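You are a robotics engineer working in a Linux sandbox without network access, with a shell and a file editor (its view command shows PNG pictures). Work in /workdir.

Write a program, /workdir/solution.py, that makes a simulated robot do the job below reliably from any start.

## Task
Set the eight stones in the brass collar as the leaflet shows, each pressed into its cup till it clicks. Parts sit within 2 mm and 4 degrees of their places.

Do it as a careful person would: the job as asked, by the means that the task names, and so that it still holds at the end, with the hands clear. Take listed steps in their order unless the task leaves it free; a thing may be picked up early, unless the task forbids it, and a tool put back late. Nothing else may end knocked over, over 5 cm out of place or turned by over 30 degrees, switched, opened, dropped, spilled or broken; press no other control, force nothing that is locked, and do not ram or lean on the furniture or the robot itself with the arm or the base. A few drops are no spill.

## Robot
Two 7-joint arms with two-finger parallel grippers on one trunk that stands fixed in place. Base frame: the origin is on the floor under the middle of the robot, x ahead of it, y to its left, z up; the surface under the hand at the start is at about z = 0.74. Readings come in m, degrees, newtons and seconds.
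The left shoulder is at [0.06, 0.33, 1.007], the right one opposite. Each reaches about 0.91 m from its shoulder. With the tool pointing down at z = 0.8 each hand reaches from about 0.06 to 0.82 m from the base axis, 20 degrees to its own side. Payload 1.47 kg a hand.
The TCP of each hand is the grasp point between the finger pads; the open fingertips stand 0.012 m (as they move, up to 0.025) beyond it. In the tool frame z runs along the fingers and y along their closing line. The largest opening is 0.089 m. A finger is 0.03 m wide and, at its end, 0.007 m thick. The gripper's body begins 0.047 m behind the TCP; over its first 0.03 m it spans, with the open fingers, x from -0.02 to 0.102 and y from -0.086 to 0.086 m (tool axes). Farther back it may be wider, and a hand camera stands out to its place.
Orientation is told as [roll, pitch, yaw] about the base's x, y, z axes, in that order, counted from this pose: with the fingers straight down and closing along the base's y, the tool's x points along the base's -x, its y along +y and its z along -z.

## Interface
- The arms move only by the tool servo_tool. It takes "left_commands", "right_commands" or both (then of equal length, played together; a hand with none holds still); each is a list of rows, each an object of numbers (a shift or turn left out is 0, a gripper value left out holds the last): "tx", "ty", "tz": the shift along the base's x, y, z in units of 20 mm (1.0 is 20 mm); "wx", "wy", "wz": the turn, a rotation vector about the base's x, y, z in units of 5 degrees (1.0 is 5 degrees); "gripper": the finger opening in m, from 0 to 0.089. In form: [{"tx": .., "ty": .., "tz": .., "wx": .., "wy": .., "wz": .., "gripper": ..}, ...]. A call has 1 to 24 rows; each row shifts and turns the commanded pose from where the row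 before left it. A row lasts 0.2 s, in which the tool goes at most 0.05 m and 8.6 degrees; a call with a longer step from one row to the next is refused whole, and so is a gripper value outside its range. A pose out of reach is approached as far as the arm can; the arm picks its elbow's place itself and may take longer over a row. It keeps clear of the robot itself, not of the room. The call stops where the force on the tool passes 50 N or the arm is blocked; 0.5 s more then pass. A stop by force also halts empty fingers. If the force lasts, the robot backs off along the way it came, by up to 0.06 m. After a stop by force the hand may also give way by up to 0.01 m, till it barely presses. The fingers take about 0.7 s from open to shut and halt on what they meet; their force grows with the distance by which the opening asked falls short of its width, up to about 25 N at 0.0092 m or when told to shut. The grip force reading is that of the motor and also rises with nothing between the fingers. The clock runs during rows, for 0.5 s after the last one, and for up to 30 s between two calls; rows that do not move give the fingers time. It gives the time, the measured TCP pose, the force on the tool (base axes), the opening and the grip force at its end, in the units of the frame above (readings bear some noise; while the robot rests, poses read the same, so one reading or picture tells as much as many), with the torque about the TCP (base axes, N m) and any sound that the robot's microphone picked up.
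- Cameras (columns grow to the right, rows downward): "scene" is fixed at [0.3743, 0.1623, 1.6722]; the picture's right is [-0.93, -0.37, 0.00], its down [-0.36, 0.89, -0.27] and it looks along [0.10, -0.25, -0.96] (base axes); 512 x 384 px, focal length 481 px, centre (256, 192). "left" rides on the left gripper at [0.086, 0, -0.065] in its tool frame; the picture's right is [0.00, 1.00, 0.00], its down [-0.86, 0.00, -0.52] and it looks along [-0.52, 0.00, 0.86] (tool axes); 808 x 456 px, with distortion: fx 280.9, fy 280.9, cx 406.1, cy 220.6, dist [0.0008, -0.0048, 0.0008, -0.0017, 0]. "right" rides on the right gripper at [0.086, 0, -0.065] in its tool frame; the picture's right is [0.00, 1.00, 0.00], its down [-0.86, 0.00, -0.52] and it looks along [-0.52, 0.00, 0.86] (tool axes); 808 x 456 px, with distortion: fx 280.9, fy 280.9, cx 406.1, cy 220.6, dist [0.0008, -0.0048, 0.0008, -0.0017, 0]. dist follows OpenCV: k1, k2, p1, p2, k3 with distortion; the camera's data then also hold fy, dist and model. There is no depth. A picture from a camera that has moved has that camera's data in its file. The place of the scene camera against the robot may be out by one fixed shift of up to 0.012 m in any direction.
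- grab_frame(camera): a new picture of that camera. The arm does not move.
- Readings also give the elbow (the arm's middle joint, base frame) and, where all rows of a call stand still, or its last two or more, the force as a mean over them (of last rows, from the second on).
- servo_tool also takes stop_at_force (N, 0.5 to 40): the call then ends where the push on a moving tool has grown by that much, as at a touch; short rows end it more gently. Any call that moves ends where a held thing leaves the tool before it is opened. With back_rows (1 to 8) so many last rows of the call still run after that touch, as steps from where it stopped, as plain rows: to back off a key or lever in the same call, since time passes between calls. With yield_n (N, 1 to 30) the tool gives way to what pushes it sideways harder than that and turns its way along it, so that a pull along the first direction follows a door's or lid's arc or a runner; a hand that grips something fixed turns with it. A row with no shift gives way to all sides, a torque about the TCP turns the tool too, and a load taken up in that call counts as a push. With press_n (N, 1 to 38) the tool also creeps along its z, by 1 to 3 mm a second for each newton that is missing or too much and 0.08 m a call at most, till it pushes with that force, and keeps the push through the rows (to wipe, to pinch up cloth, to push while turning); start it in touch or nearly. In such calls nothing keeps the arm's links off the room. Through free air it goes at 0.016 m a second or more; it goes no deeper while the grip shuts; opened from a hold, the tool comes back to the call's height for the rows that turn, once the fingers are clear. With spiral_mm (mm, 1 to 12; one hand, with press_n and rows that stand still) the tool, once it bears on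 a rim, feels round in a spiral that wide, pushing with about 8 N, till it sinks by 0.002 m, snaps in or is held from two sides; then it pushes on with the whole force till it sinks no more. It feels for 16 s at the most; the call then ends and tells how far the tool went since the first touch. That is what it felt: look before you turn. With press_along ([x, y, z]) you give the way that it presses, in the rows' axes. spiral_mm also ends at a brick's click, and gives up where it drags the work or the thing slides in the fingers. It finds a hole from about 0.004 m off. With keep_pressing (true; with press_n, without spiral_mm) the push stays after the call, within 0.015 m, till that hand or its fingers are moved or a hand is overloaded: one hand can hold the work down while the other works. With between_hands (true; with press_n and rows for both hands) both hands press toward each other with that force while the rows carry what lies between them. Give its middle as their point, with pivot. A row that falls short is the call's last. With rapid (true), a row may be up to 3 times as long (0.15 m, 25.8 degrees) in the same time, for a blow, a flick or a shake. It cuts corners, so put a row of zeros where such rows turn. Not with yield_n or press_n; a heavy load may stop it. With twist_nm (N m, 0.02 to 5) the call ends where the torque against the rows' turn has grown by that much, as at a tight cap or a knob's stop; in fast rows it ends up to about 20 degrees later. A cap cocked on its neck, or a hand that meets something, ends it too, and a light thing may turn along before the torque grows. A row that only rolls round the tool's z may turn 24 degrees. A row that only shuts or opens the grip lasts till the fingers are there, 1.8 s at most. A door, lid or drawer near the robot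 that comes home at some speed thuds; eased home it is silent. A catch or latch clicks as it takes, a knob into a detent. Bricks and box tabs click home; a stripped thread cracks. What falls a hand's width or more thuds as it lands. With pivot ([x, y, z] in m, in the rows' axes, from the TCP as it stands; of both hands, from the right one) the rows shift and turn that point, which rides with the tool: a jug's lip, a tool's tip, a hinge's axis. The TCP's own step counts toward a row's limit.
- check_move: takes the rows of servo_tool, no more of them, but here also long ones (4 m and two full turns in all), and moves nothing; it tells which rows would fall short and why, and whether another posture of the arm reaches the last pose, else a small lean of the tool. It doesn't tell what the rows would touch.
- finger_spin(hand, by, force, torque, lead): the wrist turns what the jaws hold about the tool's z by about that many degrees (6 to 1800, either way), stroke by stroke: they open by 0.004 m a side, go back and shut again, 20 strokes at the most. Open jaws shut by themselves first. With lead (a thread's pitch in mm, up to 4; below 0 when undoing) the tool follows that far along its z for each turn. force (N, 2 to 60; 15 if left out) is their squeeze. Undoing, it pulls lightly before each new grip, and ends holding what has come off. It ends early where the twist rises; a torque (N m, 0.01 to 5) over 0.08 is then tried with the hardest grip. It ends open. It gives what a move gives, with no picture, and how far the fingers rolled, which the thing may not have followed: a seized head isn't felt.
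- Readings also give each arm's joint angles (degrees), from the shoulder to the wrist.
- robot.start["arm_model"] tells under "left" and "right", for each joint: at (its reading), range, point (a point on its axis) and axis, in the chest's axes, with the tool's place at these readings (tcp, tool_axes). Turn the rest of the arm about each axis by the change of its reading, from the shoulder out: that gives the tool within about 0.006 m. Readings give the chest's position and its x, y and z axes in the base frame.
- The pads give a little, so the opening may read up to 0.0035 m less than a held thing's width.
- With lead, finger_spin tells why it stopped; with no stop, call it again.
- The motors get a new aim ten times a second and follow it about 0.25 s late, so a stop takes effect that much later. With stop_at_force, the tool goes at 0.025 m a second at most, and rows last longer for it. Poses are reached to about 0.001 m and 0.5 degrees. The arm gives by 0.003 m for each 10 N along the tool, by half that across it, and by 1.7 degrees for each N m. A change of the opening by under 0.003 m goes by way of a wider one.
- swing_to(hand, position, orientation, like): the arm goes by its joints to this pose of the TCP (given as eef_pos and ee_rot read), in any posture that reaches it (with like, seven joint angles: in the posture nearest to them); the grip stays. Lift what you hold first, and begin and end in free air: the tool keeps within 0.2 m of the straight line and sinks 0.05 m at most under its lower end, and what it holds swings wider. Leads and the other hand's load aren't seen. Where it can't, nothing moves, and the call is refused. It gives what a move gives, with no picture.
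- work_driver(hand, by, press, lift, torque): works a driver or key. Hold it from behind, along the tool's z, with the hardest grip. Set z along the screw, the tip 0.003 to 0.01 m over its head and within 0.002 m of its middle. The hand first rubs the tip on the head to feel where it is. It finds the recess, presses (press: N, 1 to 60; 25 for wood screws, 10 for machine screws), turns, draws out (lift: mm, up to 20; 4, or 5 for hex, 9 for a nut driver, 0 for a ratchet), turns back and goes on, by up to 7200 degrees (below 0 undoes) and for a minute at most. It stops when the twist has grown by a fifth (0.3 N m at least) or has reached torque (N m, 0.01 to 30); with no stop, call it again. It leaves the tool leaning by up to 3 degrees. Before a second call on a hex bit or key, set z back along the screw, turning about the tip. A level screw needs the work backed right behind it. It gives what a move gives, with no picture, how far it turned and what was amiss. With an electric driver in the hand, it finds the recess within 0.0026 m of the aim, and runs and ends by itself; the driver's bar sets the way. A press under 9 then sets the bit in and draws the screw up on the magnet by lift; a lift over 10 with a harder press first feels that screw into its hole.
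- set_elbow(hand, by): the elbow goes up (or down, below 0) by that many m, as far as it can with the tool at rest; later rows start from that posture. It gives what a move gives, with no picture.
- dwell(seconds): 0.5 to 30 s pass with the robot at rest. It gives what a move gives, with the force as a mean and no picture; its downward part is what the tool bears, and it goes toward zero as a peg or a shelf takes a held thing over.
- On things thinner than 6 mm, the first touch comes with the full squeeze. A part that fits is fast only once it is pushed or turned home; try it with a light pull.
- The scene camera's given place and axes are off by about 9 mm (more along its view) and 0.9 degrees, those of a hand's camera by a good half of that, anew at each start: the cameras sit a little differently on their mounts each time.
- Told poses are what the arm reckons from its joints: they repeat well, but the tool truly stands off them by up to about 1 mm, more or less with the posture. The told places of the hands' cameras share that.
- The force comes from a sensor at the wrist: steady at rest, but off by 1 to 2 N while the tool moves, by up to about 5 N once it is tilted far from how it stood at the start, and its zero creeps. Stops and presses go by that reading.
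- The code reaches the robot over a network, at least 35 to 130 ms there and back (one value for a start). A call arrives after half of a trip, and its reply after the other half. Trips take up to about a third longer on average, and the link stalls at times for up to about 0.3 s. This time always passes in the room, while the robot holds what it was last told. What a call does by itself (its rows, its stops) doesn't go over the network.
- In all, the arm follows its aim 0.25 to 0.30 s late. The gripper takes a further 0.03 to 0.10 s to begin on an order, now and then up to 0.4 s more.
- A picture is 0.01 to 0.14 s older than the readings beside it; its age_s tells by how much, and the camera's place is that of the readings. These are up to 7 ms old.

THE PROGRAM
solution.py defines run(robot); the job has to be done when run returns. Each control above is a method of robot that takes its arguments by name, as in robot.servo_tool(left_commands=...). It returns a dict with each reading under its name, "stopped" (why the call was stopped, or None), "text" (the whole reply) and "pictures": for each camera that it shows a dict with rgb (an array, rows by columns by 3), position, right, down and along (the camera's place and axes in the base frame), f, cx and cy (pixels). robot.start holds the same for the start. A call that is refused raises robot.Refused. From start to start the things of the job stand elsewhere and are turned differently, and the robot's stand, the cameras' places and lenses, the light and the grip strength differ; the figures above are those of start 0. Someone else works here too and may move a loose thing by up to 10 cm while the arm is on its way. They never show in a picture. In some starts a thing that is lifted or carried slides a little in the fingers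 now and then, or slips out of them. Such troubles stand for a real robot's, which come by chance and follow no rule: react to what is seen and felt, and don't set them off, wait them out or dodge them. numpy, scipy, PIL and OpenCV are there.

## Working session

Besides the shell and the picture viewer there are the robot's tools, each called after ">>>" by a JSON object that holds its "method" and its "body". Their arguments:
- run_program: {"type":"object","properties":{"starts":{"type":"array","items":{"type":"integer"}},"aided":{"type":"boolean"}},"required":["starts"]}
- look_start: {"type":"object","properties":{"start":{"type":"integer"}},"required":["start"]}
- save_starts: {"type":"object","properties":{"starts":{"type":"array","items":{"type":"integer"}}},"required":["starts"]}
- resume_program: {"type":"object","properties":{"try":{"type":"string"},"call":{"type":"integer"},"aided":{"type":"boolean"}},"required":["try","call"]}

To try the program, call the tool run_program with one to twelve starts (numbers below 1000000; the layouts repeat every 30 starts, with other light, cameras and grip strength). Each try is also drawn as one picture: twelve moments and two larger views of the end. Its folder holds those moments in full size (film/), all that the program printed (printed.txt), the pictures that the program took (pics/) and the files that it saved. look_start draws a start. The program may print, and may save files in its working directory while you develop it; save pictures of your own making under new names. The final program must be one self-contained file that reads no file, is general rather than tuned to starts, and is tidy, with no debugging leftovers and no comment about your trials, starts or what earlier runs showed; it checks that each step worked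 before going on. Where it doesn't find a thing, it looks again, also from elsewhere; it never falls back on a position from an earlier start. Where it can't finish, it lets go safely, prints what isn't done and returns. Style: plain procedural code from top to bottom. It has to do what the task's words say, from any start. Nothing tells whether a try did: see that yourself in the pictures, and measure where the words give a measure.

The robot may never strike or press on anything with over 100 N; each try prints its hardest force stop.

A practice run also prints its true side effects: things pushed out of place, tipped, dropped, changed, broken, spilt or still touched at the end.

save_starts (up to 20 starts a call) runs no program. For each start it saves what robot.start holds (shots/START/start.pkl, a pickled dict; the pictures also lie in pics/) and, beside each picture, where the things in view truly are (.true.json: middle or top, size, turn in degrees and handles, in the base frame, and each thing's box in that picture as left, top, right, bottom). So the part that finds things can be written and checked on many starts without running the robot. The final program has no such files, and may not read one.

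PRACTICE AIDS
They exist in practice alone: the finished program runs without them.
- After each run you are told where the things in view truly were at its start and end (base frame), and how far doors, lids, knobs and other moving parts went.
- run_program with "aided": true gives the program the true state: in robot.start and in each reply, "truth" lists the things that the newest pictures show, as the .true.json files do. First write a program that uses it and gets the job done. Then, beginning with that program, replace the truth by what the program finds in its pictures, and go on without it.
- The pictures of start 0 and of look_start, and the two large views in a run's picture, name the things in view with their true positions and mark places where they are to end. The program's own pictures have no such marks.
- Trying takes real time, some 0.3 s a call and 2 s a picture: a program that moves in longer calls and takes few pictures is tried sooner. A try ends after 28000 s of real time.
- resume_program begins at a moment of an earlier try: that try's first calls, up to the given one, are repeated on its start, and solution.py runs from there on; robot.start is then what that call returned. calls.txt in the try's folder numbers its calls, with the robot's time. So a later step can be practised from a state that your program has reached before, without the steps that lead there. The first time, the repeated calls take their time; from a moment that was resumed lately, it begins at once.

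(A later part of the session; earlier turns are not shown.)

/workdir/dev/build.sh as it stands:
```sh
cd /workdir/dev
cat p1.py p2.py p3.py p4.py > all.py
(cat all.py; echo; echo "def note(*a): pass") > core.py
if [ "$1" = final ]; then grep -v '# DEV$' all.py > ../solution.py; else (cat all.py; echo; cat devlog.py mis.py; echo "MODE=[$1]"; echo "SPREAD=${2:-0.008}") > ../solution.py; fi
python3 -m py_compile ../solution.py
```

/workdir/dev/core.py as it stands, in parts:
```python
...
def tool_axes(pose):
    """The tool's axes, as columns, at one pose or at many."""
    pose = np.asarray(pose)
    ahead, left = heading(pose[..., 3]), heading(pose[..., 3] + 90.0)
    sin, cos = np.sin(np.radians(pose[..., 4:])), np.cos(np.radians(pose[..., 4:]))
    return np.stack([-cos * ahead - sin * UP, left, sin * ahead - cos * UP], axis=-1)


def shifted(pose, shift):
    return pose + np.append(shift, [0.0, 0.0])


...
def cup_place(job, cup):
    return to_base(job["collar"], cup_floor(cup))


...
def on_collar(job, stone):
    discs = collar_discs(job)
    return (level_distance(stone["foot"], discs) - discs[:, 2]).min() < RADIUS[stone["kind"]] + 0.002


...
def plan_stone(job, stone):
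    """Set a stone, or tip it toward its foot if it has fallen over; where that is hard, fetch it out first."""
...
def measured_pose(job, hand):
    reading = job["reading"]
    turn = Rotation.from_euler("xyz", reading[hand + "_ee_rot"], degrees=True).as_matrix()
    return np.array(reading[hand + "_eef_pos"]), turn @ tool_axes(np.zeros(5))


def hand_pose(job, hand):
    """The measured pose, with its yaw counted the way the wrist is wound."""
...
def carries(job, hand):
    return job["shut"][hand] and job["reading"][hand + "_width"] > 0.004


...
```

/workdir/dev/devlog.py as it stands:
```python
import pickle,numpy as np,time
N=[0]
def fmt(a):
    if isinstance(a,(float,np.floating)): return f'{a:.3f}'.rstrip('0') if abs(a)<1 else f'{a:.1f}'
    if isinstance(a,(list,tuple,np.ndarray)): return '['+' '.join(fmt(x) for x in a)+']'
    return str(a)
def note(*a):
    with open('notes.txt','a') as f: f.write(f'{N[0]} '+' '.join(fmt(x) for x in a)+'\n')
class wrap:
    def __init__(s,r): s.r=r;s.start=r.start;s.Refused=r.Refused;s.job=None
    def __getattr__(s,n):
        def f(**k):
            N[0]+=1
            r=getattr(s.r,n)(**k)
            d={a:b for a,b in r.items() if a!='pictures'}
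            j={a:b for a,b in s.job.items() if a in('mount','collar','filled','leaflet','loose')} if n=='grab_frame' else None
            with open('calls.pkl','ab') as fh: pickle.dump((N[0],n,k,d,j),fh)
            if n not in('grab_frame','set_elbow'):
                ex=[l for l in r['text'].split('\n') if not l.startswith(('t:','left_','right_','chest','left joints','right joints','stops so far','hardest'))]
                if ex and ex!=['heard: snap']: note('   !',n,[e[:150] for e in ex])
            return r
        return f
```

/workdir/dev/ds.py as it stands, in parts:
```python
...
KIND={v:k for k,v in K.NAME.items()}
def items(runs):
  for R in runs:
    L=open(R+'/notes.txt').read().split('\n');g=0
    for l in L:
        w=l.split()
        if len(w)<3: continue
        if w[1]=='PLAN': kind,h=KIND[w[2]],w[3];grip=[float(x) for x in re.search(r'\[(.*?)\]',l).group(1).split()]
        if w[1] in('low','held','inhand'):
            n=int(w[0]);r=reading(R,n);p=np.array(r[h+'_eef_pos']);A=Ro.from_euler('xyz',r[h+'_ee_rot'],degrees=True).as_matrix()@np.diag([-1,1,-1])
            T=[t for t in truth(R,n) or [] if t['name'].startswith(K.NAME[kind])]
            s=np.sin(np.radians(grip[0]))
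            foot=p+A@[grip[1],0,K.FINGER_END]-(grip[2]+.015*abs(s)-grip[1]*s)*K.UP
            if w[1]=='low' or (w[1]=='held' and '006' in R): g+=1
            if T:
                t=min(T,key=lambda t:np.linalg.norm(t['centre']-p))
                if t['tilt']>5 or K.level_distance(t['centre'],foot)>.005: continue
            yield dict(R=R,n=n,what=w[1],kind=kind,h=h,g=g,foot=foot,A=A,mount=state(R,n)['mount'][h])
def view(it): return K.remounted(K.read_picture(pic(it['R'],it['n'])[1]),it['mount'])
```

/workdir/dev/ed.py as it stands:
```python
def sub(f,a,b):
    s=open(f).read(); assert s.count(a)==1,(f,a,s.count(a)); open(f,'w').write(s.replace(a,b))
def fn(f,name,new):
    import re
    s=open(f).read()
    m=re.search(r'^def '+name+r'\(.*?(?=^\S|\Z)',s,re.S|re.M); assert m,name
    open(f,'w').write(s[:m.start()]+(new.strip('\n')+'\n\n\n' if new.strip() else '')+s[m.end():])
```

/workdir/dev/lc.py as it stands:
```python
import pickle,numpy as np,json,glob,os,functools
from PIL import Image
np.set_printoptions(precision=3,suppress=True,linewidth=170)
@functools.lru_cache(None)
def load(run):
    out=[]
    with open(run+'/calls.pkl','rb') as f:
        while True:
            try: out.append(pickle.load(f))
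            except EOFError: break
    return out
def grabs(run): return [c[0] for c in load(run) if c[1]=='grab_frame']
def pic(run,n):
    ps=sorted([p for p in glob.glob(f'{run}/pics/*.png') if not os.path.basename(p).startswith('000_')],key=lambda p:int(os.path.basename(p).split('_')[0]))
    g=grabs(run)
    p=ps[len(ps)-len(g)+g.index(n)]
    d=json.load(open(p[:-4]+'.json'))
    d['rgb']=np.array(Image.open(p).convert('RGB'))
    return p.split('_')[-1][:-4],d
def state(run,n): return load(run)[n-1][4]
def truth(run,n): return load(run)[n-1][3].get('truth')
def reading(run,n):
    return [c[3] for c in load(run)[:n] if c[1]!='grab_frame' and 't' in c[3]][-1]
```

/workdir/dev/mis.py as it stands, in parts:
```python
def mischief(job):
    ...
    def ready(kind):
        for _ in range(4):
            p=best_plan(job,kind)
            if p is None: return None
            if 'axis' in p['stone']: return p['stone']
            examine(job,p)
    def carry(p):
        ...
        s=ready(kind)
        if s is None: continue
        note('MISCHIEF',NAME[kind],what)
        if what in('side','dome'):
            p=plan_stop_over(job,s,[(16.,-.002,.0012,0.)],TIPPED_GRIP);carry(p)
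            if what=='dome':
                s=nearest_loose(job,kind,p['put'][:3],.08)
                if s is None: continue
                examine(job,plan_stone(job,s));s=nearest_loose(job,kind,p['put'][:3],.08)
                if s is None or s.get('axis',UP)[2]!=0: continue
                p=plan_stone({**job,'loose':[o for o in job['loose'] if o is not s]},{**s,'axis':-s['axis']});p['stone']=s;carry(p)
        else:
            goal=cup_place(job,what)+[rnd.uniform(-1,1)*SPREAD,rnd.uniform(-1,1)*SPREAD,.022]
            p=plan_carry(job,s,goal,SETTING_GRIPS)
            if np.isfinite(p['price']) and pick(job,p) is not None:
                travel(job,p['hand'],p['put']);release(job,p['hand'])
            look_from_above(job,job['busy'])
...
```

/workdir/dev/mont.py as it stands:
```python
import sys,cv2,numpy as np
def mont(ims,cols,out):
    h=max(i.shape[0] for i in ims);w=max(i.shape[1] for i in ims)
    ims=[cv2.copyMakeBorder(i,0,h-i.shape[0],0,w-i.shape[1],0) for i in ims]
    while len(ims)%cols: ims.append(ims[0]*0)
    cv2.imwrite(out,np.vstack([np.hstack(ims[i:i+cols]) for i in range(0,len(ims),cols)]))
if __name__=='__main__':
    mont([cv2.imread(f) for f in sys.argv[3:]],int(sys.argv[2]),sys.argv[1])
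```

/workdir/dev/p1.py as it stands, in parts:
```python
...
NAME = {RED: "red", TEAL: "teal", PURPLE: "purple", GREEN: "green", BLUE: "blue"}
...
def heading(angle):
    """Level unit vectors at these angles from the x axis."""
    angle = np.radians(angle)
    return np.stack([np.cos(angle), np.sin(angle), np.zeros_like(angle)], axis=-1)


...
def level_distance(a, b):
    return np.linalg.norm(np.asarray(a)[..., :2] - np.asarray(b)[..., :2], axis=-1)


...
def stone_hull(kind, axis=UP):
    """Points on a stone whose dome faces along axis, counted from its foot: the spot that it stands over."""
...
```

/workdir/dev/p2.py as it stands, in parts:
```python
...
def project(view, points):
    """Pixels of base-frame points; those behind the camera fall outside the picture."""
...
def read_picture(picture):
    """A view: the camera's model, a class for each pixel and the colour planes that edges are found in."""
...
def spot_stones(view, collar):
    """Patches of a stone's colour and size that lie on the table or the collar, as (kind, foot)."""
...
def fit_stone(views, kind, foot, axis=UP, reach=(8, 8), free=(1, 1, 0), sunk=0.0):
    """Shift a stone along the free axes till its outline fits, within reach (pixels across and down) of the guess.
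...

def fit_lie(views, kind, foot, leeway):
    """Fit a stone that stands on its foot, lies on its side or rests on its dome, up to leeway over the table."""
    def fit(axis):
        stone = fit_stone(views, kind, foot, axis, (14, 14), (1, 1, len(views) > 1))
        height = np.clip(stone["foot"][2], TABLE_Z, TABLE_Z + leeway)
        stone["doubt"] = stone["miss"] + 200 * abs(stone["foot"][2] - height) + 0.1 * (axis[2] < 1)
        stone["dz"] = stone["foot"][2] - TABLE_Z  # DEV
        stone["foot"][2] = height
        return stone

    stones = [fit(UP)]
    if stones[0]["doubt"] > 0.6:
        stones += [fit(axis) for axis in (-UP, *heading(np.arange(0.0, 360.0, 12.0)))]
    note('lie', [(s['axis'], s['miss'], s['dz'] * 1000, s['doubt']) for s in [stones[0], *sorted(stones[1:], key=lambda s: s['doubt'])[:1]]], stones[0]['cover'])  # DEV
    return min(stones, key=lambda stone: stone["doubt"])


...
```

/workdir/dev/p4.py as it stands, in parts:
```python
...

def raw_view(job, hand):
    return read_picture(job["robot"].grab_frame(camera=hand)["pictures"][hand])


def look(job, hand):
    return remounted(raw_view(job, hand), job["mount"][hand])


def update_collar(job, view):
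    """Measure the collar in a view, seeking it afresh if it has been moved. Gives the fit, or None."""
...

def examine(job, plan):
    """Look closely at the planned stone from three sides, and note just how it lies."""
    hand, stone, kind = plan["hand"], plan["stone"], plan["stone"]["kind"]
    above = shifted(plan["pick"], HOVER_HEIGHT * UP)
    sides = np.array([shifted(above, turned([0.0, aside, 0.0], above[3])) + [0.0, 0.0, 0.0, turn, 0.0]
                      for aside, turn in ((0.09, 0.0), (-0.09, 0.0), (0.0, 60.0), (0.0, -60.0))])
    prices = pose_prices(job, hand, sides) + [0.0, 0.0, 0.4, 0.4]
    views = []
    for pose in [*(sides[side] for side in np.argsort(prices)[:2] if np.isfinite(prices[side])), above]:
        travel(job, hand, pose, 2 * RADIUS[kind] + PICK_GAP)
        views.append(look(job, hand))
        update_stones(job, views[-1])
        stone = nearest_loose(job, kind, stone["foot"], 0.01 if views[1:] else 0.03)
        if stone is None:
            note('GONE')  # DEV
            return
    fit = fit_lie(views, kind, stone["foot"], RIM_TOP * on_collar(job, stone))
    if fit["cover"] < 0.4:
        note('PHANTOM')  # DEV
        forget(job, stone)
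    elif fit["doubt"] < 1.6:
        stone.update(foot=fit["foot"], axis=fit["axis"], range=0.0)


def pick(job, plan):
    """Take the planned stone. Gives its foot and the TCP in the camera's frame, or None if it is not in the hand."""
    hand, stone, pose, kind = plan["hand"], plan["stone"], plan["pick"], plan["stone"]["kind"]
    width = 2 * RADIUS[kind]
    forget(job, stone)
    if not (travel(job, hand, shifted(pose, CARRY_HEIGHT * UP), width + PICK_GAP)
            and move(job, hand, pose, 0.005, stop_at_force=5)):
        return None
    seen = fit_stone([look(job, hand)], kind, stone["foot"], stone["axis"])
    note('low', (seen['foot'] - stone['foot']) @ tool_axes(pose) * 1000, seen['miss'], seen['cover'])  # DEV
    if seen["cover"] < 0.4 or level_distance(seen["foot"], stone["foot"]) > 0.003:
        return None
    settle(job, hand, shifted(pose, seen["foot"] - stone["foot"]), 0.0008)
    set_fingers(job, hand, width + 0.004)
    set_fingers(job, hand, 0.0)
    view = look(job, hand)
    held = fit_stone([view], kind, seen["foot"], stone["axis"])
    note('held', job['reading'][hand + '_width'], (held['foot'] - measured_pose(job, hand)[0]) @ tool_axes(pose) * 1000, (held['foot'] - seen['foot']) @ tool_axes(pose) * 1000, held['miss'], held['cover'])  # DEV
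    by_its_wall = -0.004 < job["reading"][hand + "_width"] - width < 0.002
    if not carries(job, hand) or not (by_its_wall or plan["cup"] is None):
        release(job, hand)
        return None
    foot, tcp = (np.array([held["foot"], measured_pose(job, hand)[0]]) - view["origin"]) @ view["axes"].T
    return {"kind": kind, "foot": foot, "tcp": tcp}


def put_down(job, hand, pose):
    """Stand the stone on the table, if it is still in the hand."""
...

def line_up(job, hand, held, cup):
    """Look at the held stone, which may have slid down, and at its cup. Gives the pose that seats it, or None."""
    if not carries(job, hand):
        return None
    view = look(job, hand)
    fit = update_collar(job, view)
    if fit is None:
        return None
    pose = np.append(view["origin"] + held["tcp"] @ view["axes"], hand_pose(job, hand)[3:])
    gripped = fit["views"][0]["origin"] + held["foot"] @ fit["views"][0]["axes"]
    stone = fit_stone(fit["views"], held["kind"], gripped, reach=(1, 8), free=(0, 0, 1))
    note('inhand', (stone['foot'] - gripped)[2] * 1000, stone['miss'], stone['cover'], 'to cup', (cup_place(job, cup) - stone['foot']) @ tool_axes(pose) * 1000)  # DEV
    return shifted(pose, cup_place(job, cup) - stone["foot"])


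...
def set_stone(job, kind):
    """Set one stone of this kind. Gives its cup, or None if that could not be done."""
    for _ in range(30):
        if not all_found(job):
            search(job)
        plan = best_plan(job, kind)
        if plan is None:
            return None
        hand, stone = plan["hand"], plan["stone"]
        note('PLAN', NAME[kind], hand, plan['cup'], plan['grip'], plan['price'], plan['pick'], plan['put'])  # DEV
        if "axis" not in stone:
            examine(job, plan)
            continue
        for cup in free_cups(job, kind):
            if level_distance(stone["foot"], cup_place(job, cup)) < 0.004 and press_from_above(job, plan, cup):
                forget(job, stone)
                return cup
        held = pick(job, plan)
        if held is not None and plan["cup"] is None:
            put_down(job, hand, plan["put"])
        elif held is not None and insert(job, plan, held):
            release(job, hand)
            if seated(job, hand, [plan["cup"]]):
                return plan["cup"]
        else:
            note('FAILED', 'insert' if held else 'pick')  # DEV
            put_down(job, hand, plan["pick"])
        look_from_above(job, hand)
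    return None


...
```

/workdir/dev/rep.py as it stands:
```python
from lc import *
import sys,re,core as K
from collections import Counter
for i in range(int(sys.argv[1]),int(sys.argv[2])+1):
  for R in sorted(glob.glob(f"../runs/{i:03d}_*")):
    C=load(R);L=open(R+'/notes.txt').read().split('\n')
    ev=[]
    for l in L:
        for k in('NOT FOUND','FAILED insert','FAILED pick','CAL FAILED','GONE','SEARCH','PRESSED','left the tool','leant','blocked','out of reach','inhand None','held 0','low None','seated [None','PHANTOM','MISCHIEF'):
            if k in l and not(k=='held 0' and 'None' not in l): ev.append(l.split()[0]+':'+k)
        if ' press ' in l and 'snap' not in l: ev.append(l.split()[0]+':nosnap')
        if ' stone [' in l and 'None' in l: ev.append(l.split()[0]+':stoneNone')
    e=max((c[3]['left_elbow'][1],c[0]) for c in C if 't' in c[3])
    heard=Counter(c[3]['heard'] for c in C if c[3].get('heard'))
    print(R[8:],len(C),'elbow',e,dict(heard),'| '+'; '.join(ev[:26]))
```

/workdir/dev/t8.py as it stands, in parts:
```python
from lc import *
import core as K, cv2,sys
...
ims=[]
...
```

>>> {"method": "run_program", "body": {"starts": [4,5], "aided": true}}

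```text
start 4: the program ran to its end; ended at 373 s after 278 calls; force stops 0; side effects: none; picture: runs/009_start4/film.png
truly, at the start (base frame, m): brass collar middle [0.407, 0.092, 0.743], turned -97.0 degrees; red carnelian stone middle [0.599, -0.172, 0.748], turned -109.0 degrees; teal turquoise stone middle [0.46, -0.12, 0.747], turned -99.0 degrees; teal turquoise stone middle [0.548, -0.093, 0.747], turned -133.0 degrees; purple amethyst stone middle [0.445, -0.175, 0.747], turned -74.0 degrees; purple amethyst stone middle [0.622, 0.082, 0.747], turned -155.0 degrees; green malachite stone middle [0.579, 0.183, 0.746], turned -90.0 degrees; green malachite stone middle [0.34, -0.051, 0.746], turned -178.0 degrees; blue lapis stone middle [0.618, -0.003, 0.747], turned 148.0 degrees; leaflet middle [0.771, -0.045, 0.873], turned -96.0 degrees; chipped bead middle [0.45, -0.57, 0.758], turned -90.0 degrees; ring mandrel middle [0.85, -0.4, 0.826], turned -90.0 degrees
truly, at the end (base frame, m): brass collar middle [0.407, 0.092, 0.743], turned -97.0 degrees; red carnelian stone middle [0.499, -0.038, 0.753], turned 147.0 degrees; teal turquoise stone middle [0.438, -0.08, 0.751], turned -156.0 degrees; teal turquoise stone middle [0.548, -0.093, 0.747], turned -133.0 degrees; purple amethyst stone middle [0.445, -0.175, 0.747], turned -74.0 degrees; purple amethyst stone middle [0.622, 0.082, 0.747], turned -155.0 degrees; green malachite stone middle [0.579, 0.183, 0.746], turned -90.0 degrees; green malachite stone middle [0.366, -0.033, 0.746], turned 57.0 degrees; blue lapis stone middle [0.618, -0.003, 0.747], turned 148.0 degrees
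Stones not set: red, teal, teal, purple, purple, green, green, blue

start 5: the program ran to its end; ended at 387 s after 327 calls; force stops 0; side effects: none; picture: runs/009_start5/film.png
truly, at the start (base frame, m): brass collar middle [0.498, -0.06, 0.743], turned -91.0 degrees; red carnelian stone middle [0.519, -0.21, 0.748], turned 80.0 degrees; teal turquoise stone middle [0.496, 0.059, 0.747], turned -155.0 degrees; teal turquoise stone middle [0.679, -0.158, 0.747], turned -99.0 degrees; purple amethyst stone middle [0.601, -0.209, 0.747], turned 59.0 degrees; purple amethyst stone middle [0.371, 0.248, 0.747], turned 41.0 degrees; green malachite stone middle [0.33, -0.051, 0.746], turned -110.0 degrees; green malachite stone middle [0.717, -0.246, 0.746], turned -42.0 degrees; blue lapis stone middle [0.464, 0.126, 0.747], turned -163.0 degrees; chipped bead middle [0.5, -0.52, 0.758], turned -90.0 degrees; leaflet middle [0.773, 0.145, 0.873], turned -75.0 degrees; bead board middle [0.5, -0.57, 0.75], turned -90.0 degrees; ring mandrel middle [0.9, -0.35, 0.826], turned -90.0 degrees
truly, at the end (base frame, m): brass collar middle [0.498, -0.06, 0.743], turned -91.0 degrees; red carnelian stone middle [0.54, -0.06, 0.753], turned 25.0 degrees; teal turquoise stone middle [0.496, 0.059, 0.747], turned -155.0 degrees; teal turquoise stone middle [0.419, 0.039, 0.751], turned -139.0 degrees; purple amethyst stone middle [0.601, -0.209, 0.747], turned 59.0 degrees; purple amethyst stone middle [0.371, 0.248, 0.747], turned 41.0 degrees; green malachite stone middle [0.386, -0.116, 0.746], turned 113.0 degrees; green malachite stone middle [0.717, -0.246, 0.746], turned -42.0 degrees; blue lapis stone middle [0.464, 0.126, 0.747],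 turned -163.0 degrees; leaflet middle [0.773, 0.145, 0.873], turned -75.0 degrees
Stones not set: red, teal, teal, purple, purple, green, green, blue
```

```bash
cd /workdir/dev; sed -n 6,60p ../runs/009_start4/notes.txt | grep -v -E " (collar|elbow) " | cut -c1-170 | head -42
```

```text
24 loose [[red [597.2 -170.6]] [teal [545.7 -91.6]] [teal [457.6 -119.8]] [purple [619.5 82.4]] [purple [443.9 -175.3]] [green [576.9 182.9]] [blue [614.4 -1.9]] [green [
33 lie [[[0. 0. 1.0] 0.864 -0.674 0.999] [[-0. -0. -1.0] 0.829 -5.0 1.9]] 0.956
33 MISCHIEF red dome
36 low [0.756 -0.252 -0.217] 0.64 1.0
40 held 0.026 [-0.474 0.425 30.7] [0.17 -0.03 -0.049] 0.645 0.942
43    ! servo_tool [stopped in row 10 (right hand): the force on the tool changed by as much as was asked; the commanded pose now lies on the row's line, as far along as 
56 lie [[[0. 0. 1.0] 0.854 3.6 1.6] [[-0. -0. -1.0] 0.86 -0.63 1.1]] 0.972
65 lie [[[0. 0. 1.0] 0.677 -0.155 0.708] [[-0. -0. -1.0] 0.69 -3.6 1.5]] 0.961
65 MISCHIEF teal side
68 low [0.105 0.222 -0.03] 0.419 0.958
71 held 0.022 [0.035 0.348 30.4] [0.185 0.412 -0.053] 0.621 0.908
88 lie [[[0. 0. 1.0] 0.598 -0.372 0.672] [[0.669 -0.743 0.] 0.813 -1.2 1.1]] 0.908
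88 MISCHIEF green dome
91 low [0.376 0.193 -0.108] 0.456 0.975
95 held 0.014 [-0.867 0.29 31.4] [-0.573 0.531 0.164] 0.493 0.725
112 lie [[[0. 0. 1.0] 1.1 1.5 1.4] [[-0.669 0.743 0.] 0.775 0.022 0.88]] 0.967
120 low [-0.632 -0.039 0.] 0.578 0.875
124 held 0.014 [-11.0 -0.19 26.8] [-1.0 0.137 0.] 0.632 0.717
127    ! servo_tool [stopped in row 10 (left hand): the force on the tool changed by as much as was asked; the commanded pose now lies on the row's line, as far along as 
133 MISCHIEF over
133 PLAN red left None [18.0 -0.007 0.002 0.] 2.3 [0.508 -0.057 0.77 2.1 18.0] [0.509 -0.026 0.766 55.9 -62.0]
136 low [0.965 -0.558 -0.314] 0.516 0.775
141 held 0.026 [-5.0 0.696 33.4] [-0.218 0.834 0.071] 0.562 0.708
144    ! servo_tool [stopped in row 10 (left hand): the force on the tool changed by as much as was asked; the commanded pose now lies on the row's line, as far along as 
150 PLAN red left 0 [0. 0. 0.005 0.] 0.009 [0.498 -0.039 0.77 31.9 0.] [0.355 0.1 0.772 31.1 0.]
155 GONE
155 PLAN red left 0 [0. 0. 0.005 0.] 0.008 [0.5 -0.031 0.77 29.6 0.] [0.355 0.1 0.772 31.1 0.]
159 GONE
159 PLAN red left 0 [0. 0. 0.005 0.] 0.008 [0.5 -0.032 0.77 29.6 0.] [0.355 0.1 0.772 31.1 0.]
163 GONE
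163 PLAN red left 0 [0. 0. 0.005 0.] 0.008 [0.5 -0.031 0.77 29.6 0.] [0.355 0.1 0.772 31.1 0.]
167 GONE
167 PLAN red left 0 [0. 0. 0.005 0.] 0.008 [0.5 -0.031 0.77 29.6 0.] [0.355 0.1 0.772 31.1 0.]
171 GONE
171 PLAN red left 0 [0. 0. 0.005 0.] 0.008 [0.5 -0.032 0.77 29.6 0.] [0.355 0.1 0.772 31.1 0.]
178 GONE
178 PLAN red left 0 [0. 0. 0.005 0.] 0.008 [0.5 -0.031 0.77 29.6 0.] [0.355 0.1 0.772 31.1 0.]
182 GONE
182 PLAN red left 0 [0. 0. 0.005 0.] 0.008 [0.5 -0.031 0.77 29.6 0.] [0.355 0.1 0.772 31.1 0.]
186 GONE
186 PLAN red left 0 [0. 0. 0.005 0.] 0.008 [0.5 -0.031 0.77 29.6 0.] [0.355 0.1 0.772 31.1 0.]
190 GONE
```

```bash
cd /workdir/dev; rm -f a.png; python3 - <<'E'
from ed import *
sub('p4.py','0.01 if views[1:] else 0.03','0.025')
E
sh build.sh; cat > t11.py <<'E'
from ds import *
import cv2,sys
from mont import mont
logs=[]
K.note=lambda *a:logs.append(a)
ims=[]
LUMS=[float(x) for x in sys.argv[2].split(',')]
for R in sorted(glob.glob('../runs/'+sys.argv[1])):
    L=open(R+'/notes.txt').read().split('\n');g=grabs(R)
    for l in L:
        w=l.split()
        if len(w)<3 or w[1]!='lie': continue
        n=int(w[0]);ns=g[g.index(n)-2:g.index(n)+1];h=pic(R,n)[0]
        V=[view(dict(R=R,n=m,mount=state(R,m)['mount'][h])) for m in ns]
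        p=np.array(reading(R,n)[h+'_eef_pos'])
        t=min([t for t in truth(R,n) if 'stone' in t['name']],key=lambda t:K.level_distance(t['centre'],p));kind=KIND[t['name'].split()[0]]
        f=min([f for k,f in K.spot_stones(V[-1],state(R,n)['collar']) if k==kind],key=lambda f:K.level_distance(f,t['centre']))
        out=f"{R[8:]} {n} {K.NAME[kind]:6} tilt {t['tilt']:3}"
        T=[v['tones'] for v in V]
        for lum in LUMS:
            for v,tt in zip(V,T): v['tones']=np.ascontiguousarray(tt-(1-lum)*tt.mean(axis=2,keepdims=True))
            def fit(axis):
                s=K.fit_stone(V,kind,f,axis,(14,14),(1,1,1));s['d']=s['miss']+200*abs(s['foot'][2]-.74);return s
            S=[fit(K.UP),min((fit(a) for a in K.heading(np.arange(0,360,20.))),key=lambda s:s['d']),fit(-K.UP)]
            out+=' | '+' '.join(f"{s['miss']:.2f}/{(s['foot'][2]-.74)*1000:+.1f}" for s in S)
        print(out)
        s=min(S,key=lambda s:s['d'])
        for m,v in zip(ns,V):
            c=K.project(v,s['foot']+K.stone_hull(kind,s['axis']));o=np.round(c.mean(0)-45).astype(int)
            z=cv2.resize(cv2.getRectSubPix(pic(R,m)[1]['rgb'][...,::-1].copy(),(91,91),tuple((o+45.).tolist())),None,fx=2,fy=2)
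            for q in cv2.convexHull(((c-o+.5)*2).astype(np.int32))[::2,0]: cv2.circle(z,tuple(q.tolist()),0,(255,255,255))
            ims.append(z)
mont(ims[:36],9,'a.png')
E
python3 t11.py '009_*' 1,0.4,0.15
```

```text
009_start4 33 red    tilt   0 | 0.86/-0.7 0.98/-7.9 0.83/-5.0 | 0.88/-0.5 1.01/-7.8 0.86/-4.7 | 0.95/-0.3 1.06/-7.5 0.93/-4.6
009_start4 56 red    tilt 180 | 0.85/+3.6 0.97/-4.2 0.86/-0.6 | 0.89/+3.6 0.99/-4.1 0.90/-0.5 | 0.89/+3.6 0.99/-4.0 0.88/-0.6
009_start4 65 teal   tilt   0 | 0.68/-0.2 0.85/-5.1 0.69/-3.6 | 0.68/-0.1 0.91/-4.9 0.67/-3.5 | 0.73/+0.1 0.81/-5.5 0.71/-3.4
009_start4 88 green  tilt   0 | 0.60/-0.4 0.81/-1.3 0.61/-2.4 | 0.65/-0.4 0.85/-1.3 0.62/-2.4 | 0.75/-0.4 0.90/-1.4 0.75/-2.5
009_start4 112 green  tilt  90 | 1.13/+1.5 0.85/-0.2 1.11/-1.3 | 1.09/+1.5 0.87/+0.1 1.15/-0.6 | 1.25/+0.8 0.93/-0.2 1.21/-0.9
009_start5 32 red    tilt   0 | 0.44/-0.1 0.82/-7.3 0.46/-4.3 | 0.47/-0.1 0.86/-7.1 0.49/-4.2 | 0.59/-0.0 0.90/-7.0 0.61/-4.1
009_start5 57 teal   tilt   0 | 0.30/+0.1 0.74/-4.9 0.26/-3.4 | 0.35/-0.2 0.77/-5.0 0.30/-3.5 | 0.41/-0.2 0.84/-5.0 0.37/-3.6
009_start5 81 green  tilt   0 | 0.54/-0.4 0.78/-1.6 0.52/-2.5 | 0.56/-0.5 0.79/-1.6 0.57/-2.5 | 0.70/-0.4 0.87/-1.7 0.69/-2.4
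009_start5 108 green  tilt  90 | 1.01/-1.4 0.76/+0.1 1.07/-1.3 | 1.04/+1.1 0.79/-0.2 1.03/-0.8 | 1.19/+0.7 1.03/-0.1 1.21/-2.3
009_start5 140 red    tilt 180 | 0.85/+3.7 0.98/-4.1 0.83/-0.5 | 0.81/+3.8 0.94/-4.2 0.82/-0.5 | 0.82/+3.8 1.11/-3.0 0.82/-0.4
```

View /workdir/dev/a.png

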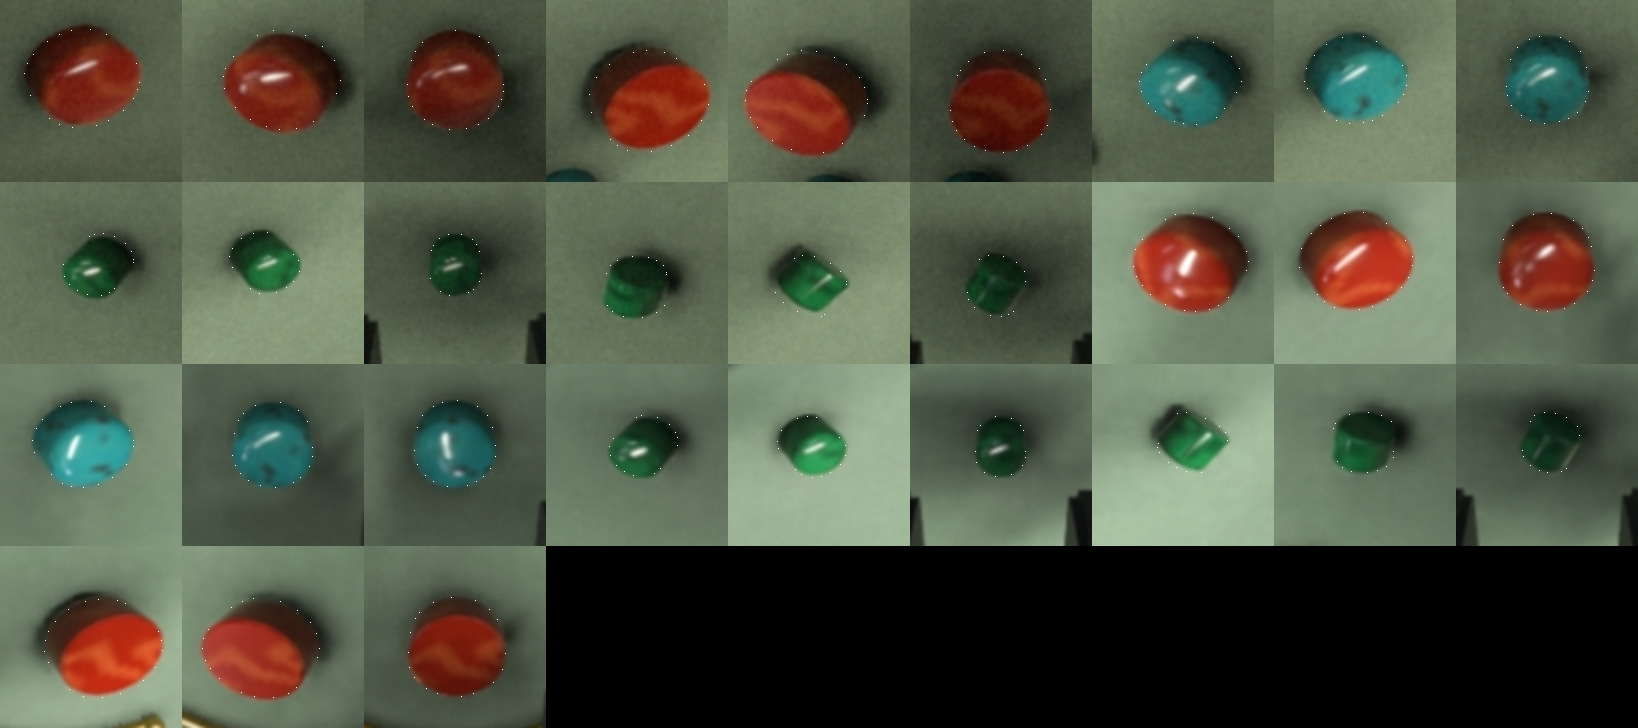

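```bash
cd /workdir/dev; rm -f a.png; python3 - <<'E'
from ed import *
sub('p2.py','def fit_lie(views, kind, foot, leeway):\n    """Fit a stone that stands on its foot, lies on its side or rests on its dome, up to leeway over the table."""',
'def fit_lie(views, kind, foot, leeway, trust):\n    """Fit a stone that stands on its foot, lies on its side or rests on its dome, up to leeway over the table.\n\n    trust is the head start, in pixels of miss, that standing on its foot has.\n    """')
sub('p2.py','+ 0.1 * (axis[2] < 1)','- trust * (axis[2] == 1)')
sub('p4.py','def examine(job, plan):','def examine(job, plan, trust):')
sub('p4.py','RIM_TOP * on_collar(job, stone))','RIM_TOP * on_collar(job, stone), trust)')
fn('p4.py','raw_view','''
def raw_view(job, hand):
    """Let the arm come to rest, and take a picture."""
    job["reading"] = job["robot"].dwell(seconds=0.5)
    job["sounds"] += str(job["reading"].get("heard", ""))
    return read_picture(job["robot"].grab_frame(camera=hand)["pictures"][hand])
''')
sub('p4.py','''    foot, tcp = (np.array([held["foot"], measured_pose(job, hand)[0]]) - view["origin"]) @ view["axes"].T
    return {"kind": kind, "foot": foot, "tcp": tcp}
''','''    return {"kind": kind, "foot": view["axes"] @ (held["foot"] - view["origin"])}
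''')
sub('p4.py','its foot and the TCP in','its foot in')
fn('p4.py','line_up','''
def line_up(job, hand, held, cup):
    """Look at the held stone, which may have slid down, and at its cup. Gives the pose that seats it, or None."""
    fit = update_collar(job, look(job, hand))
    if fit is None or not carries(job, hand):
        return None
    view, pose = fit["views"][0], hand_pose(job, hand)
    gripped = view["origin"] + held["foot"] @ view["axes"]
    stone = fit_stone([view], held["kind"], gripped, reach=(1, 8), free=(0, 0, 1))
    note('inhand', (stone['foot'] - gripped)[2] * 1000, stone['miss'], stone['cover'], 'to cup', (cup_place(job, cup) - stone['foot']) @ tool_axes(pose) * 1000)  # DEV
    return shifted(pose, cup_place(job, cup) - stone["foot"])
''')
sub('p4.py','''    for _ in range(30):
        if not all_found''','''    trust = 0.3
    for _ in range(30):
        if not all_found''')
sub('p4.py','            examine(job, plan)\n','            examine(job, plan, trust)\n')
sub('p4.py','''        held = pick(job, plan)
        if held is not None and plan''','''        held = pick(job, plan)
        trust = trust if held is None else 0.0
        if held is not None and plan''')
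sub('p4.py','''            put_down(job, hand, plan["pick"])
''','''            trust = -0.2 if carries(job, hand) else trust
            put_down(job, hand, plan["pick"])
''')
s=open('mis.py').read().replace('examine(job,p)','examine(job,p,.3)').replace('examine(job,plan_stone(job,s))','examine(job,plan_stone(job,s),0)');open('mis.py','w').write(s)
sub('devlog.py',"('grab_frame','set_elbow')","('grab_frame','set_elbow','dwell')")
E
sh build.sh "(RED,'dome'),(TEAL,'side'),(GREEN,'dome')"; python3 -c "
from lc import *
for s in (4,5):
    R=f'../runs/009_start{s}'
    print([(t['name'][:4],t['tilt']) for t in truth(R,grabs(R)[-1]) if t['tilt']])
"; cat > lie.py <<'E'
from lc import *
import sys,re,core as K
for R in sorted(glob.glob('../runs/'+sys.argv[1])):
    for l in open(R+'/notes.txt'):
        w=l.split()
        if len(w)>2 and w[1]=='lie':
            n=int(w[0]);h=load(R)[n-1][2]['camera'];p=np.array(reading(R,n)[h+'_eef_pos'])
            t=min([t for t in truth(R,n) if 'stone' in t['name']],key=lambda t:K.level_distance(t['centre'],p))
            if len(sys.argv)>2 or t['tilt'] or l.count('[[')>1: print(R[12:],t['name'][:5],'tilt',t['tilt'],'z',t['centre'][2],l.strip()[:140])
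E
```

```text
[('red ', 90), ('teal', 90)]
[('red ', 90), ('teal', 90)]
```

>>> {"method": "run_program", "body": {"starts": [4,5], "aided": true}}

```text
start 4: the program ran to its end; ended at 1236 s after 1018 calls; force stops 0; side effects: none; picture: runs/010_start4/film.png
truly, at the start (base frame, m): brass collar middle [0.407, 0.092, 0.743], turned -97.0 degrees; red carnelian stone middle [0.599, -0.172, 0.748], turned -109.0 degrees; teal turquoise stone middle [0.46, -0.12, 0.747], turned -99.0 degrees; teal turquoise stone middle [0.548, -0.093, 0.747], turned -133.0 degrees; purple amethyst stone middle [0.445, -0.175, 0.747], turned -74.0 degrees; purple amethyst stone middle [0.622, 0.082, 0.747], turned -155.0 degrees; green malachite stone middle [0.579, 0.183, 0.746], turned -90.0 degrees; green malachite stone middle [0.34, -0.051, 0.746], turned -178.0 degrees; blue lapis stone middle [0.618, -0.003, 0.747], turned 148.0 degrees; leaflet middle [0.771, -0.045, 0.873], turned -96.0 degrees; chipped bead middle [0.45, -0.57, 0.758], turned -90.0 degrees; ring mandrel middle [0.85, -0.4, 0.826], turned -90.0 degrees
truly, at the end (base frame, m): brass collar middle [0.407, 0.093, 0.743], turned -97.0 degrees; red carnelian stone middle [0.355, 0.1, 0.75], turned 64.0 degrees; teal turquoise stone middle [0.365, 0.13, 0.749], turned -156.0 degrees; teal turquoise stone middle [0.357, 0.068, 0.749], turned -165.0 degrees; purple amethyst stone middle [0.369, 0.042, 0.749], turned -75.0 degrees; purple amethyst stone middle [0.383, 0.152, 0.749], turned -119.0 degrees; green malachite stone middle [0.403, 0.166, 0.749], turned -97.0 degrees; green malachite stone middle [0.422, -0.026, 0.747], turned 35.0 degrees; blue lapis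 stone middle [0.618, -0.003, 0.747], turned 148.0 degrees
Stones not set: green, blue

start 5: the program ran to its end; ended at 611 s after 540 calls; force stops 0; side effects: none; picture: runs/010_start5/film.png
truly, at the start (base frame, m): brass collar middle [0.498, -0.06, 0.743], turned -91.0 degrees; red carnelian stone middle [0.519, -0.21, 0.748], turned 80.0 degrees; teal turquoise stone middle [0.496, 0.059, 0.747], turned -155.0 degrees; teal turquoise stone middle [0.679, -0.158, 0.747], turned -99.0 degrees; purple amethyst stone middle [0.601, -0.209, 0.747], turned 59.0 degrees; purple amethyst stone middle [0.371, 0.248, 0.747], turned 41.0 degrees; green malachite stone middle [0.33, -0.051, 0.746], turned -110.0 degrees; green malachite stone middle [0.717, -0.246, 0.746], turned -42.0 degrees; blue lapis stone middle [0.464, 0.126, 0.747], turned -163.0 degrees; chipped bead middle [0.5, -0.52, 0.758], turned -90.0 degrees; leaflet middle [0.773, 0.145, 0.873], turned -75.0 degrees; bead board middle [0.5, -0.57, 0.75], turned -90.0 degrees; ring mandrel middle [0.9, -0.35, 0.826], turned -90.0 degrees
truly, at the end (base frame, m): brass collar middle [0.497, -0.061, 0.743], turned -91.0 degrees; red carnelian stone middle [0.446, -0.06, 0.75], turned 57.0 degrees; teal turquoise stone middle [0.452, -0.029, 0.749], turned 141.0 degrees; teal turquoise stone middle [0.451, -0.092, 0.749], turned -151.0 degrees; purple amethyst stone middle [0.466, -0.117, 0.749], turned 59.0 degrees; purple amethyst stone middle [0.467, -0.005, 0.749], turned 41.0 degrees; green malachite stone middle [0.485, 0.011, 0.749], turned 142.0 degrees; green malachite stone middle [0.483, -0.133, 0.749], turned -27.0 degrees; blue lapis stone middle [0.414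, -0.06, 0.749], turned 161.0 degrees; leaflet middle [0.773, 0.145, 0.873], turned -75.0 degrees
All eight stones have clicked into their cups.
```

```bash
cd /workdir/dev; python3 rep.py 10 10; python3 lie.py '010_*' | head -34
```

```text
010_start4 1018 elbow (0.374, 9) {'snap': 6} | 44:MISCHIEF; 74:MISCHIEF; 104:MISCHIEF; 164:NOT FOUND; 164:MISCHIEF; 282:NOT FOUND; 380:left the tool; 380:FAILED insert; 524:NOT FOUND; 524:FAILED insert; 559:NOT FOUND; 559:FAILED insert; 607:NOT FOUND; 607:FAILED insert; 645:NOT FOUND; 645:FAILED insert; 681:NOT FOUND; 681:FAILED insert; 717:NOT FOUND; 717:FAILED insert; 753:NOT FOUND; 753:FAILED insert; 789:NOT FOUND; 789:FAILED insert; 824:NOT FOUND; 824:FAILED insert
010_start5 540 elbow (0.3839, 128) {'snap': 8} | 45:MISCHIEF; 74:MISCHIEF; 104:MISCHIEF; 124:NOT FOUND; 124:MISCHIEF; 129:SEARCH; 162:NOT FOUND; 447:nosnap
start4 red c tilt 0 z 0.748 44 lie [[[0. 0. 1.0] 0.834 -0.536 0.641] [[-0. -0. -1.0] 0.81 -4.8 1.8]] 0.95
start4 teal  tilt 0 z 0.747 74 lie [[[0. 0. 1.0] 0.904 -0.34 0.672] [[-0. -0. -1.0] 0.893 -3.6 1.6]] 0.969
start4 green tilt 90 z 0.747 137 lie [[[0. 0. 1.0] 0.977 1.8 1.3] [[-0.5 0.866 0.] 0.819 0.052 0.829]] 0.958
start4 red c tilt 180 z 0.748 174 lie [[[0. 0. 1.0] 0.595 3.7 1.0] [[-0. -0. -1.0] 0.473 -0.478 0.568]] 1.0
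start4 red c tilt 90 z 0.753 202 lie [[[0. 0. 1.0] 1.1 7.1 2.5] [[-0.5 -0.866 0.] 0.851 -0.37 0.925]] 0.939
start4 red c tilt 0 z 0.748 231 lie [[[0. 0. 1.0] 0.571 -0.491 0.669] [[-0. -0. -1.0] 0.539 -4.7 1.5]] 0.961
start4 teal  tilt 90 z 0.751 263 lie [[[0. 0. 1.0] 1.1 3.7 1.5] [[0.309 -0.951 0.] 0.698 -0.174 0.733]] 0.897
start4 green tilt 0 z 0.746 543 lie [[[0. 0. 1.0] 0.319 -0.498 0.618] [[-0. -0. -1.0] 0.334 -2.5 0.827]] 0.911
start4 green tilt 0 z 0.746 579 lie [[[0. 0. 1.0] 0.394 -0.311 0.656] [[-0. -0. -1.0] 0.391 -2.3 0.848]] 0.911
start4 green tilt 0 z 0.749 590 lie [[[0. 0. 1.0] 1.2 2.7 1.4] [[-0.5 -0.866 0.] 0.948 2.9 0.948]] 0.783
start4 green tilt 0 z 0.746 701 lie [[[0. 0. 1.0] 0.318 -0.715 0.661] [[-0. -0. -1.0] 0.332 -2.6 0.86]] 0.911
start4 green tilt 0 z 0.746 844 lie [[[0. 0. 1.0] 0.318 -0.591 0.637] [[-0. -0. -1.0] 0.321 -2.5 0.822]] 0.897
start4 green tilt 0 z 0.746 919 lie [[[0. 0. 1.0] 0.33 -0.365 0.604] [[-0. -0. -1.0] 0.338 -2.3 0.796]] 0.911
start4 green tilt 0 z 0.746 954 lie [[[0. 0. 1.0] 0.334 -0.453 0.625] [[-0.5 -0.866 0.] 0.474 -1.7 0.813]] 0.908
start4 green tilt 180 z 0.746 985 lie [[[0. 0. 1.0] 0.872 1.7 1.2] [[-1.0 0. 0.] 0.873 -0.089 0.891]] 0.997
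start4 green tilt 90 z 0.747 1015 lie [[[0. 0. 1.0] 1.1 0.101 1.1] [[-0.5 0.866 0.] 0.894 -0.105 0.915]] 0.911
start5 red c tilt 180 z 0.748 143 lie [[[0. 0. 1.0] 0.793 3.5 1.2] [[-0. -0. -1.0] 0.759 -0.654 0.89]] 0.986
start5 red c tilt 90 z 0.753 171 lie [[[0. 0. 1.0] 1.3 6.3 2.5] [[-0.309 0.951 0.] 0.826 -0.123 0.851]] 0.933
start5 red c tilt 0 z 0.748 201 lie [[[0. 0. 1.0] 0.566 -0.643 0.694] [[-0. -0. -1.0] 0.542 -4.7 1.5]] 0.947
start5 green tilt 90 z 0.747 395 lie [[[0. 0. 1.0] 0.852 0.829 0.718] [[0.669 -0.743 0.] 0.582 -0.191 0.62]] 0.864
```

```bash
cd /workdir/dev; rm -f a.png; python3 t8.py 010_start4 524 164; awk '$1>=515 && $1<=600' ../runs/010_start4/notes.txt | cut -c1-150 | grep -v -E "elbow|low|held"; awk '$1>=430 && $1<=470' ../runs/010_start5/notes.txt | cut -c1-150 | grep -v -E "elbow|low"
```

```text
524 doubt 0.0 44 0.5000000000000047
164 doubt 0.0 0 None
521 collar [440.1 89.3 173.7] [0. -0.004 0.007 -1.3 -1.4 -0.857] 70 0.337
521 inhand -0.355 0.649 0.733 to cup [3.3 -2.3 28.0]
524 collar NOT FOUND
524 FAILED insert
534 collar [439.5 88.3 172.9] [-0. 0.102 -0.165 0.931 -1.4 -0.842] 176 0.245
534 PLAN green left 5 [0. -0.007 0.005 0.5] 0.875 [0.335 -0.057 0.77 15.2 0.] [0.386 0.016 0.772 106.5 0.]
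543 lie [[[0. 0. 1.0] 0.319 -0.498 0.618] [[-0. -0. -1.0] 0.334 -2.5 0.827]] 0.911
543 PLAN green left 5 [0. -0.007 0.005 0.5] 0.875 [0.336 -0.057 0.77 15.3 0.] [0.386 0.016 0.772 106.5 0.]
556 collar [440.2 89.5 173.7] [0. 0.014 -0.024 -1.0 -1.2 -0.749] 66 0.274
556 inhand -0.503 0.736 0.708 to cup [2.0 -1.4 27.5]
559 collar NOT FOUND
559 FAILED insert
562    ! servo_tool [stopped in row 10 (left hand): the force on the tool changed by as much as was asked; the commanded pose now lies on the row's li
569 collar [439.4 88.3 172.9] [-0.001 0.135 -0.222 0.763 -1.3 -0.798] 174 0.254
569 PLAN green left 5 [0. -0.007 0.005 0.5] 0.875 [0.337 -0.054 0.77 15.6 0.] [0.385 0.016 0.772 106.5 0.]
579 lie [[[0. 0. 1.0] 0.394 -0.311 0.656] [[-0. -0. -1.0] 0.391 -2.3 0.848]] 0.911
579 PLAN green left None [0. 0.011 0.007 2.5] 5.6 [0.412 0.188 0.772 60.4 0.] [0.449 0.087 0.772 38.7 0.]
590 lie [[[0. 0. 1.0] 1.2 2.7 1.4] [[-0.5 -0.866 0.] 0.948 2.9 0.948]] 0.783
590 PLAN green left 5 [0. -0.007 0.005 0.5] 0.875 [0.338 -0.054 0.77 15.7 0.] [0.385 0.016 0.772 106.5 0.]
434 held 0.014 [7.5 0.173 30.5] [0.373 -0.075 0.] 0.495 0.85
439 collar [532.1 -61.5 179.4] [-0.002 0.254 -0.438 0.866 0.917 0.527] 153 0.247
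439 inhand -0.304 0.633 0.875 to cup [-0.216 -1.1 28.0]
442 collar [532.4 -61.6 179.9] [-0.002 0.151 -0.26 0.894 -0.68 -0.399] 124 0.2
442 inhand -4.8 0.869 0.667 to cup [-0.2 -0.269 3.3]
447 press 0.003  [0.395 0.013 -1.8] [0.1 0.4 2.1]
448 press 0.006 snap [0.295 0.613 -4.3] [-1.6 1.2 4.6]
453 collar [532.1 -61.4 179.6] [-0. 0.024 -0.042 -0.269 -0.984 -0.559] 155 0.232
453 seated [[6 0.779 0.578 0.792]]
453 PLAN green right 5 [0. 0.007 0.005 0.5] 0.893 [0.72 -0.252 0.77 -61.7 0.] [0.489 -0.138 0.772 -47.1 0.]
467 lie [[[0. 0. 1.0] 0.369 -0.01 0.071]] 0.892
467 PLAN green right 5 [0. 0.007 0.005 0.5] 0.593 [0.72 -0.253 0.77 -61.8 0.] [0.489 -0.138 0.772 -47.1 0.]
```

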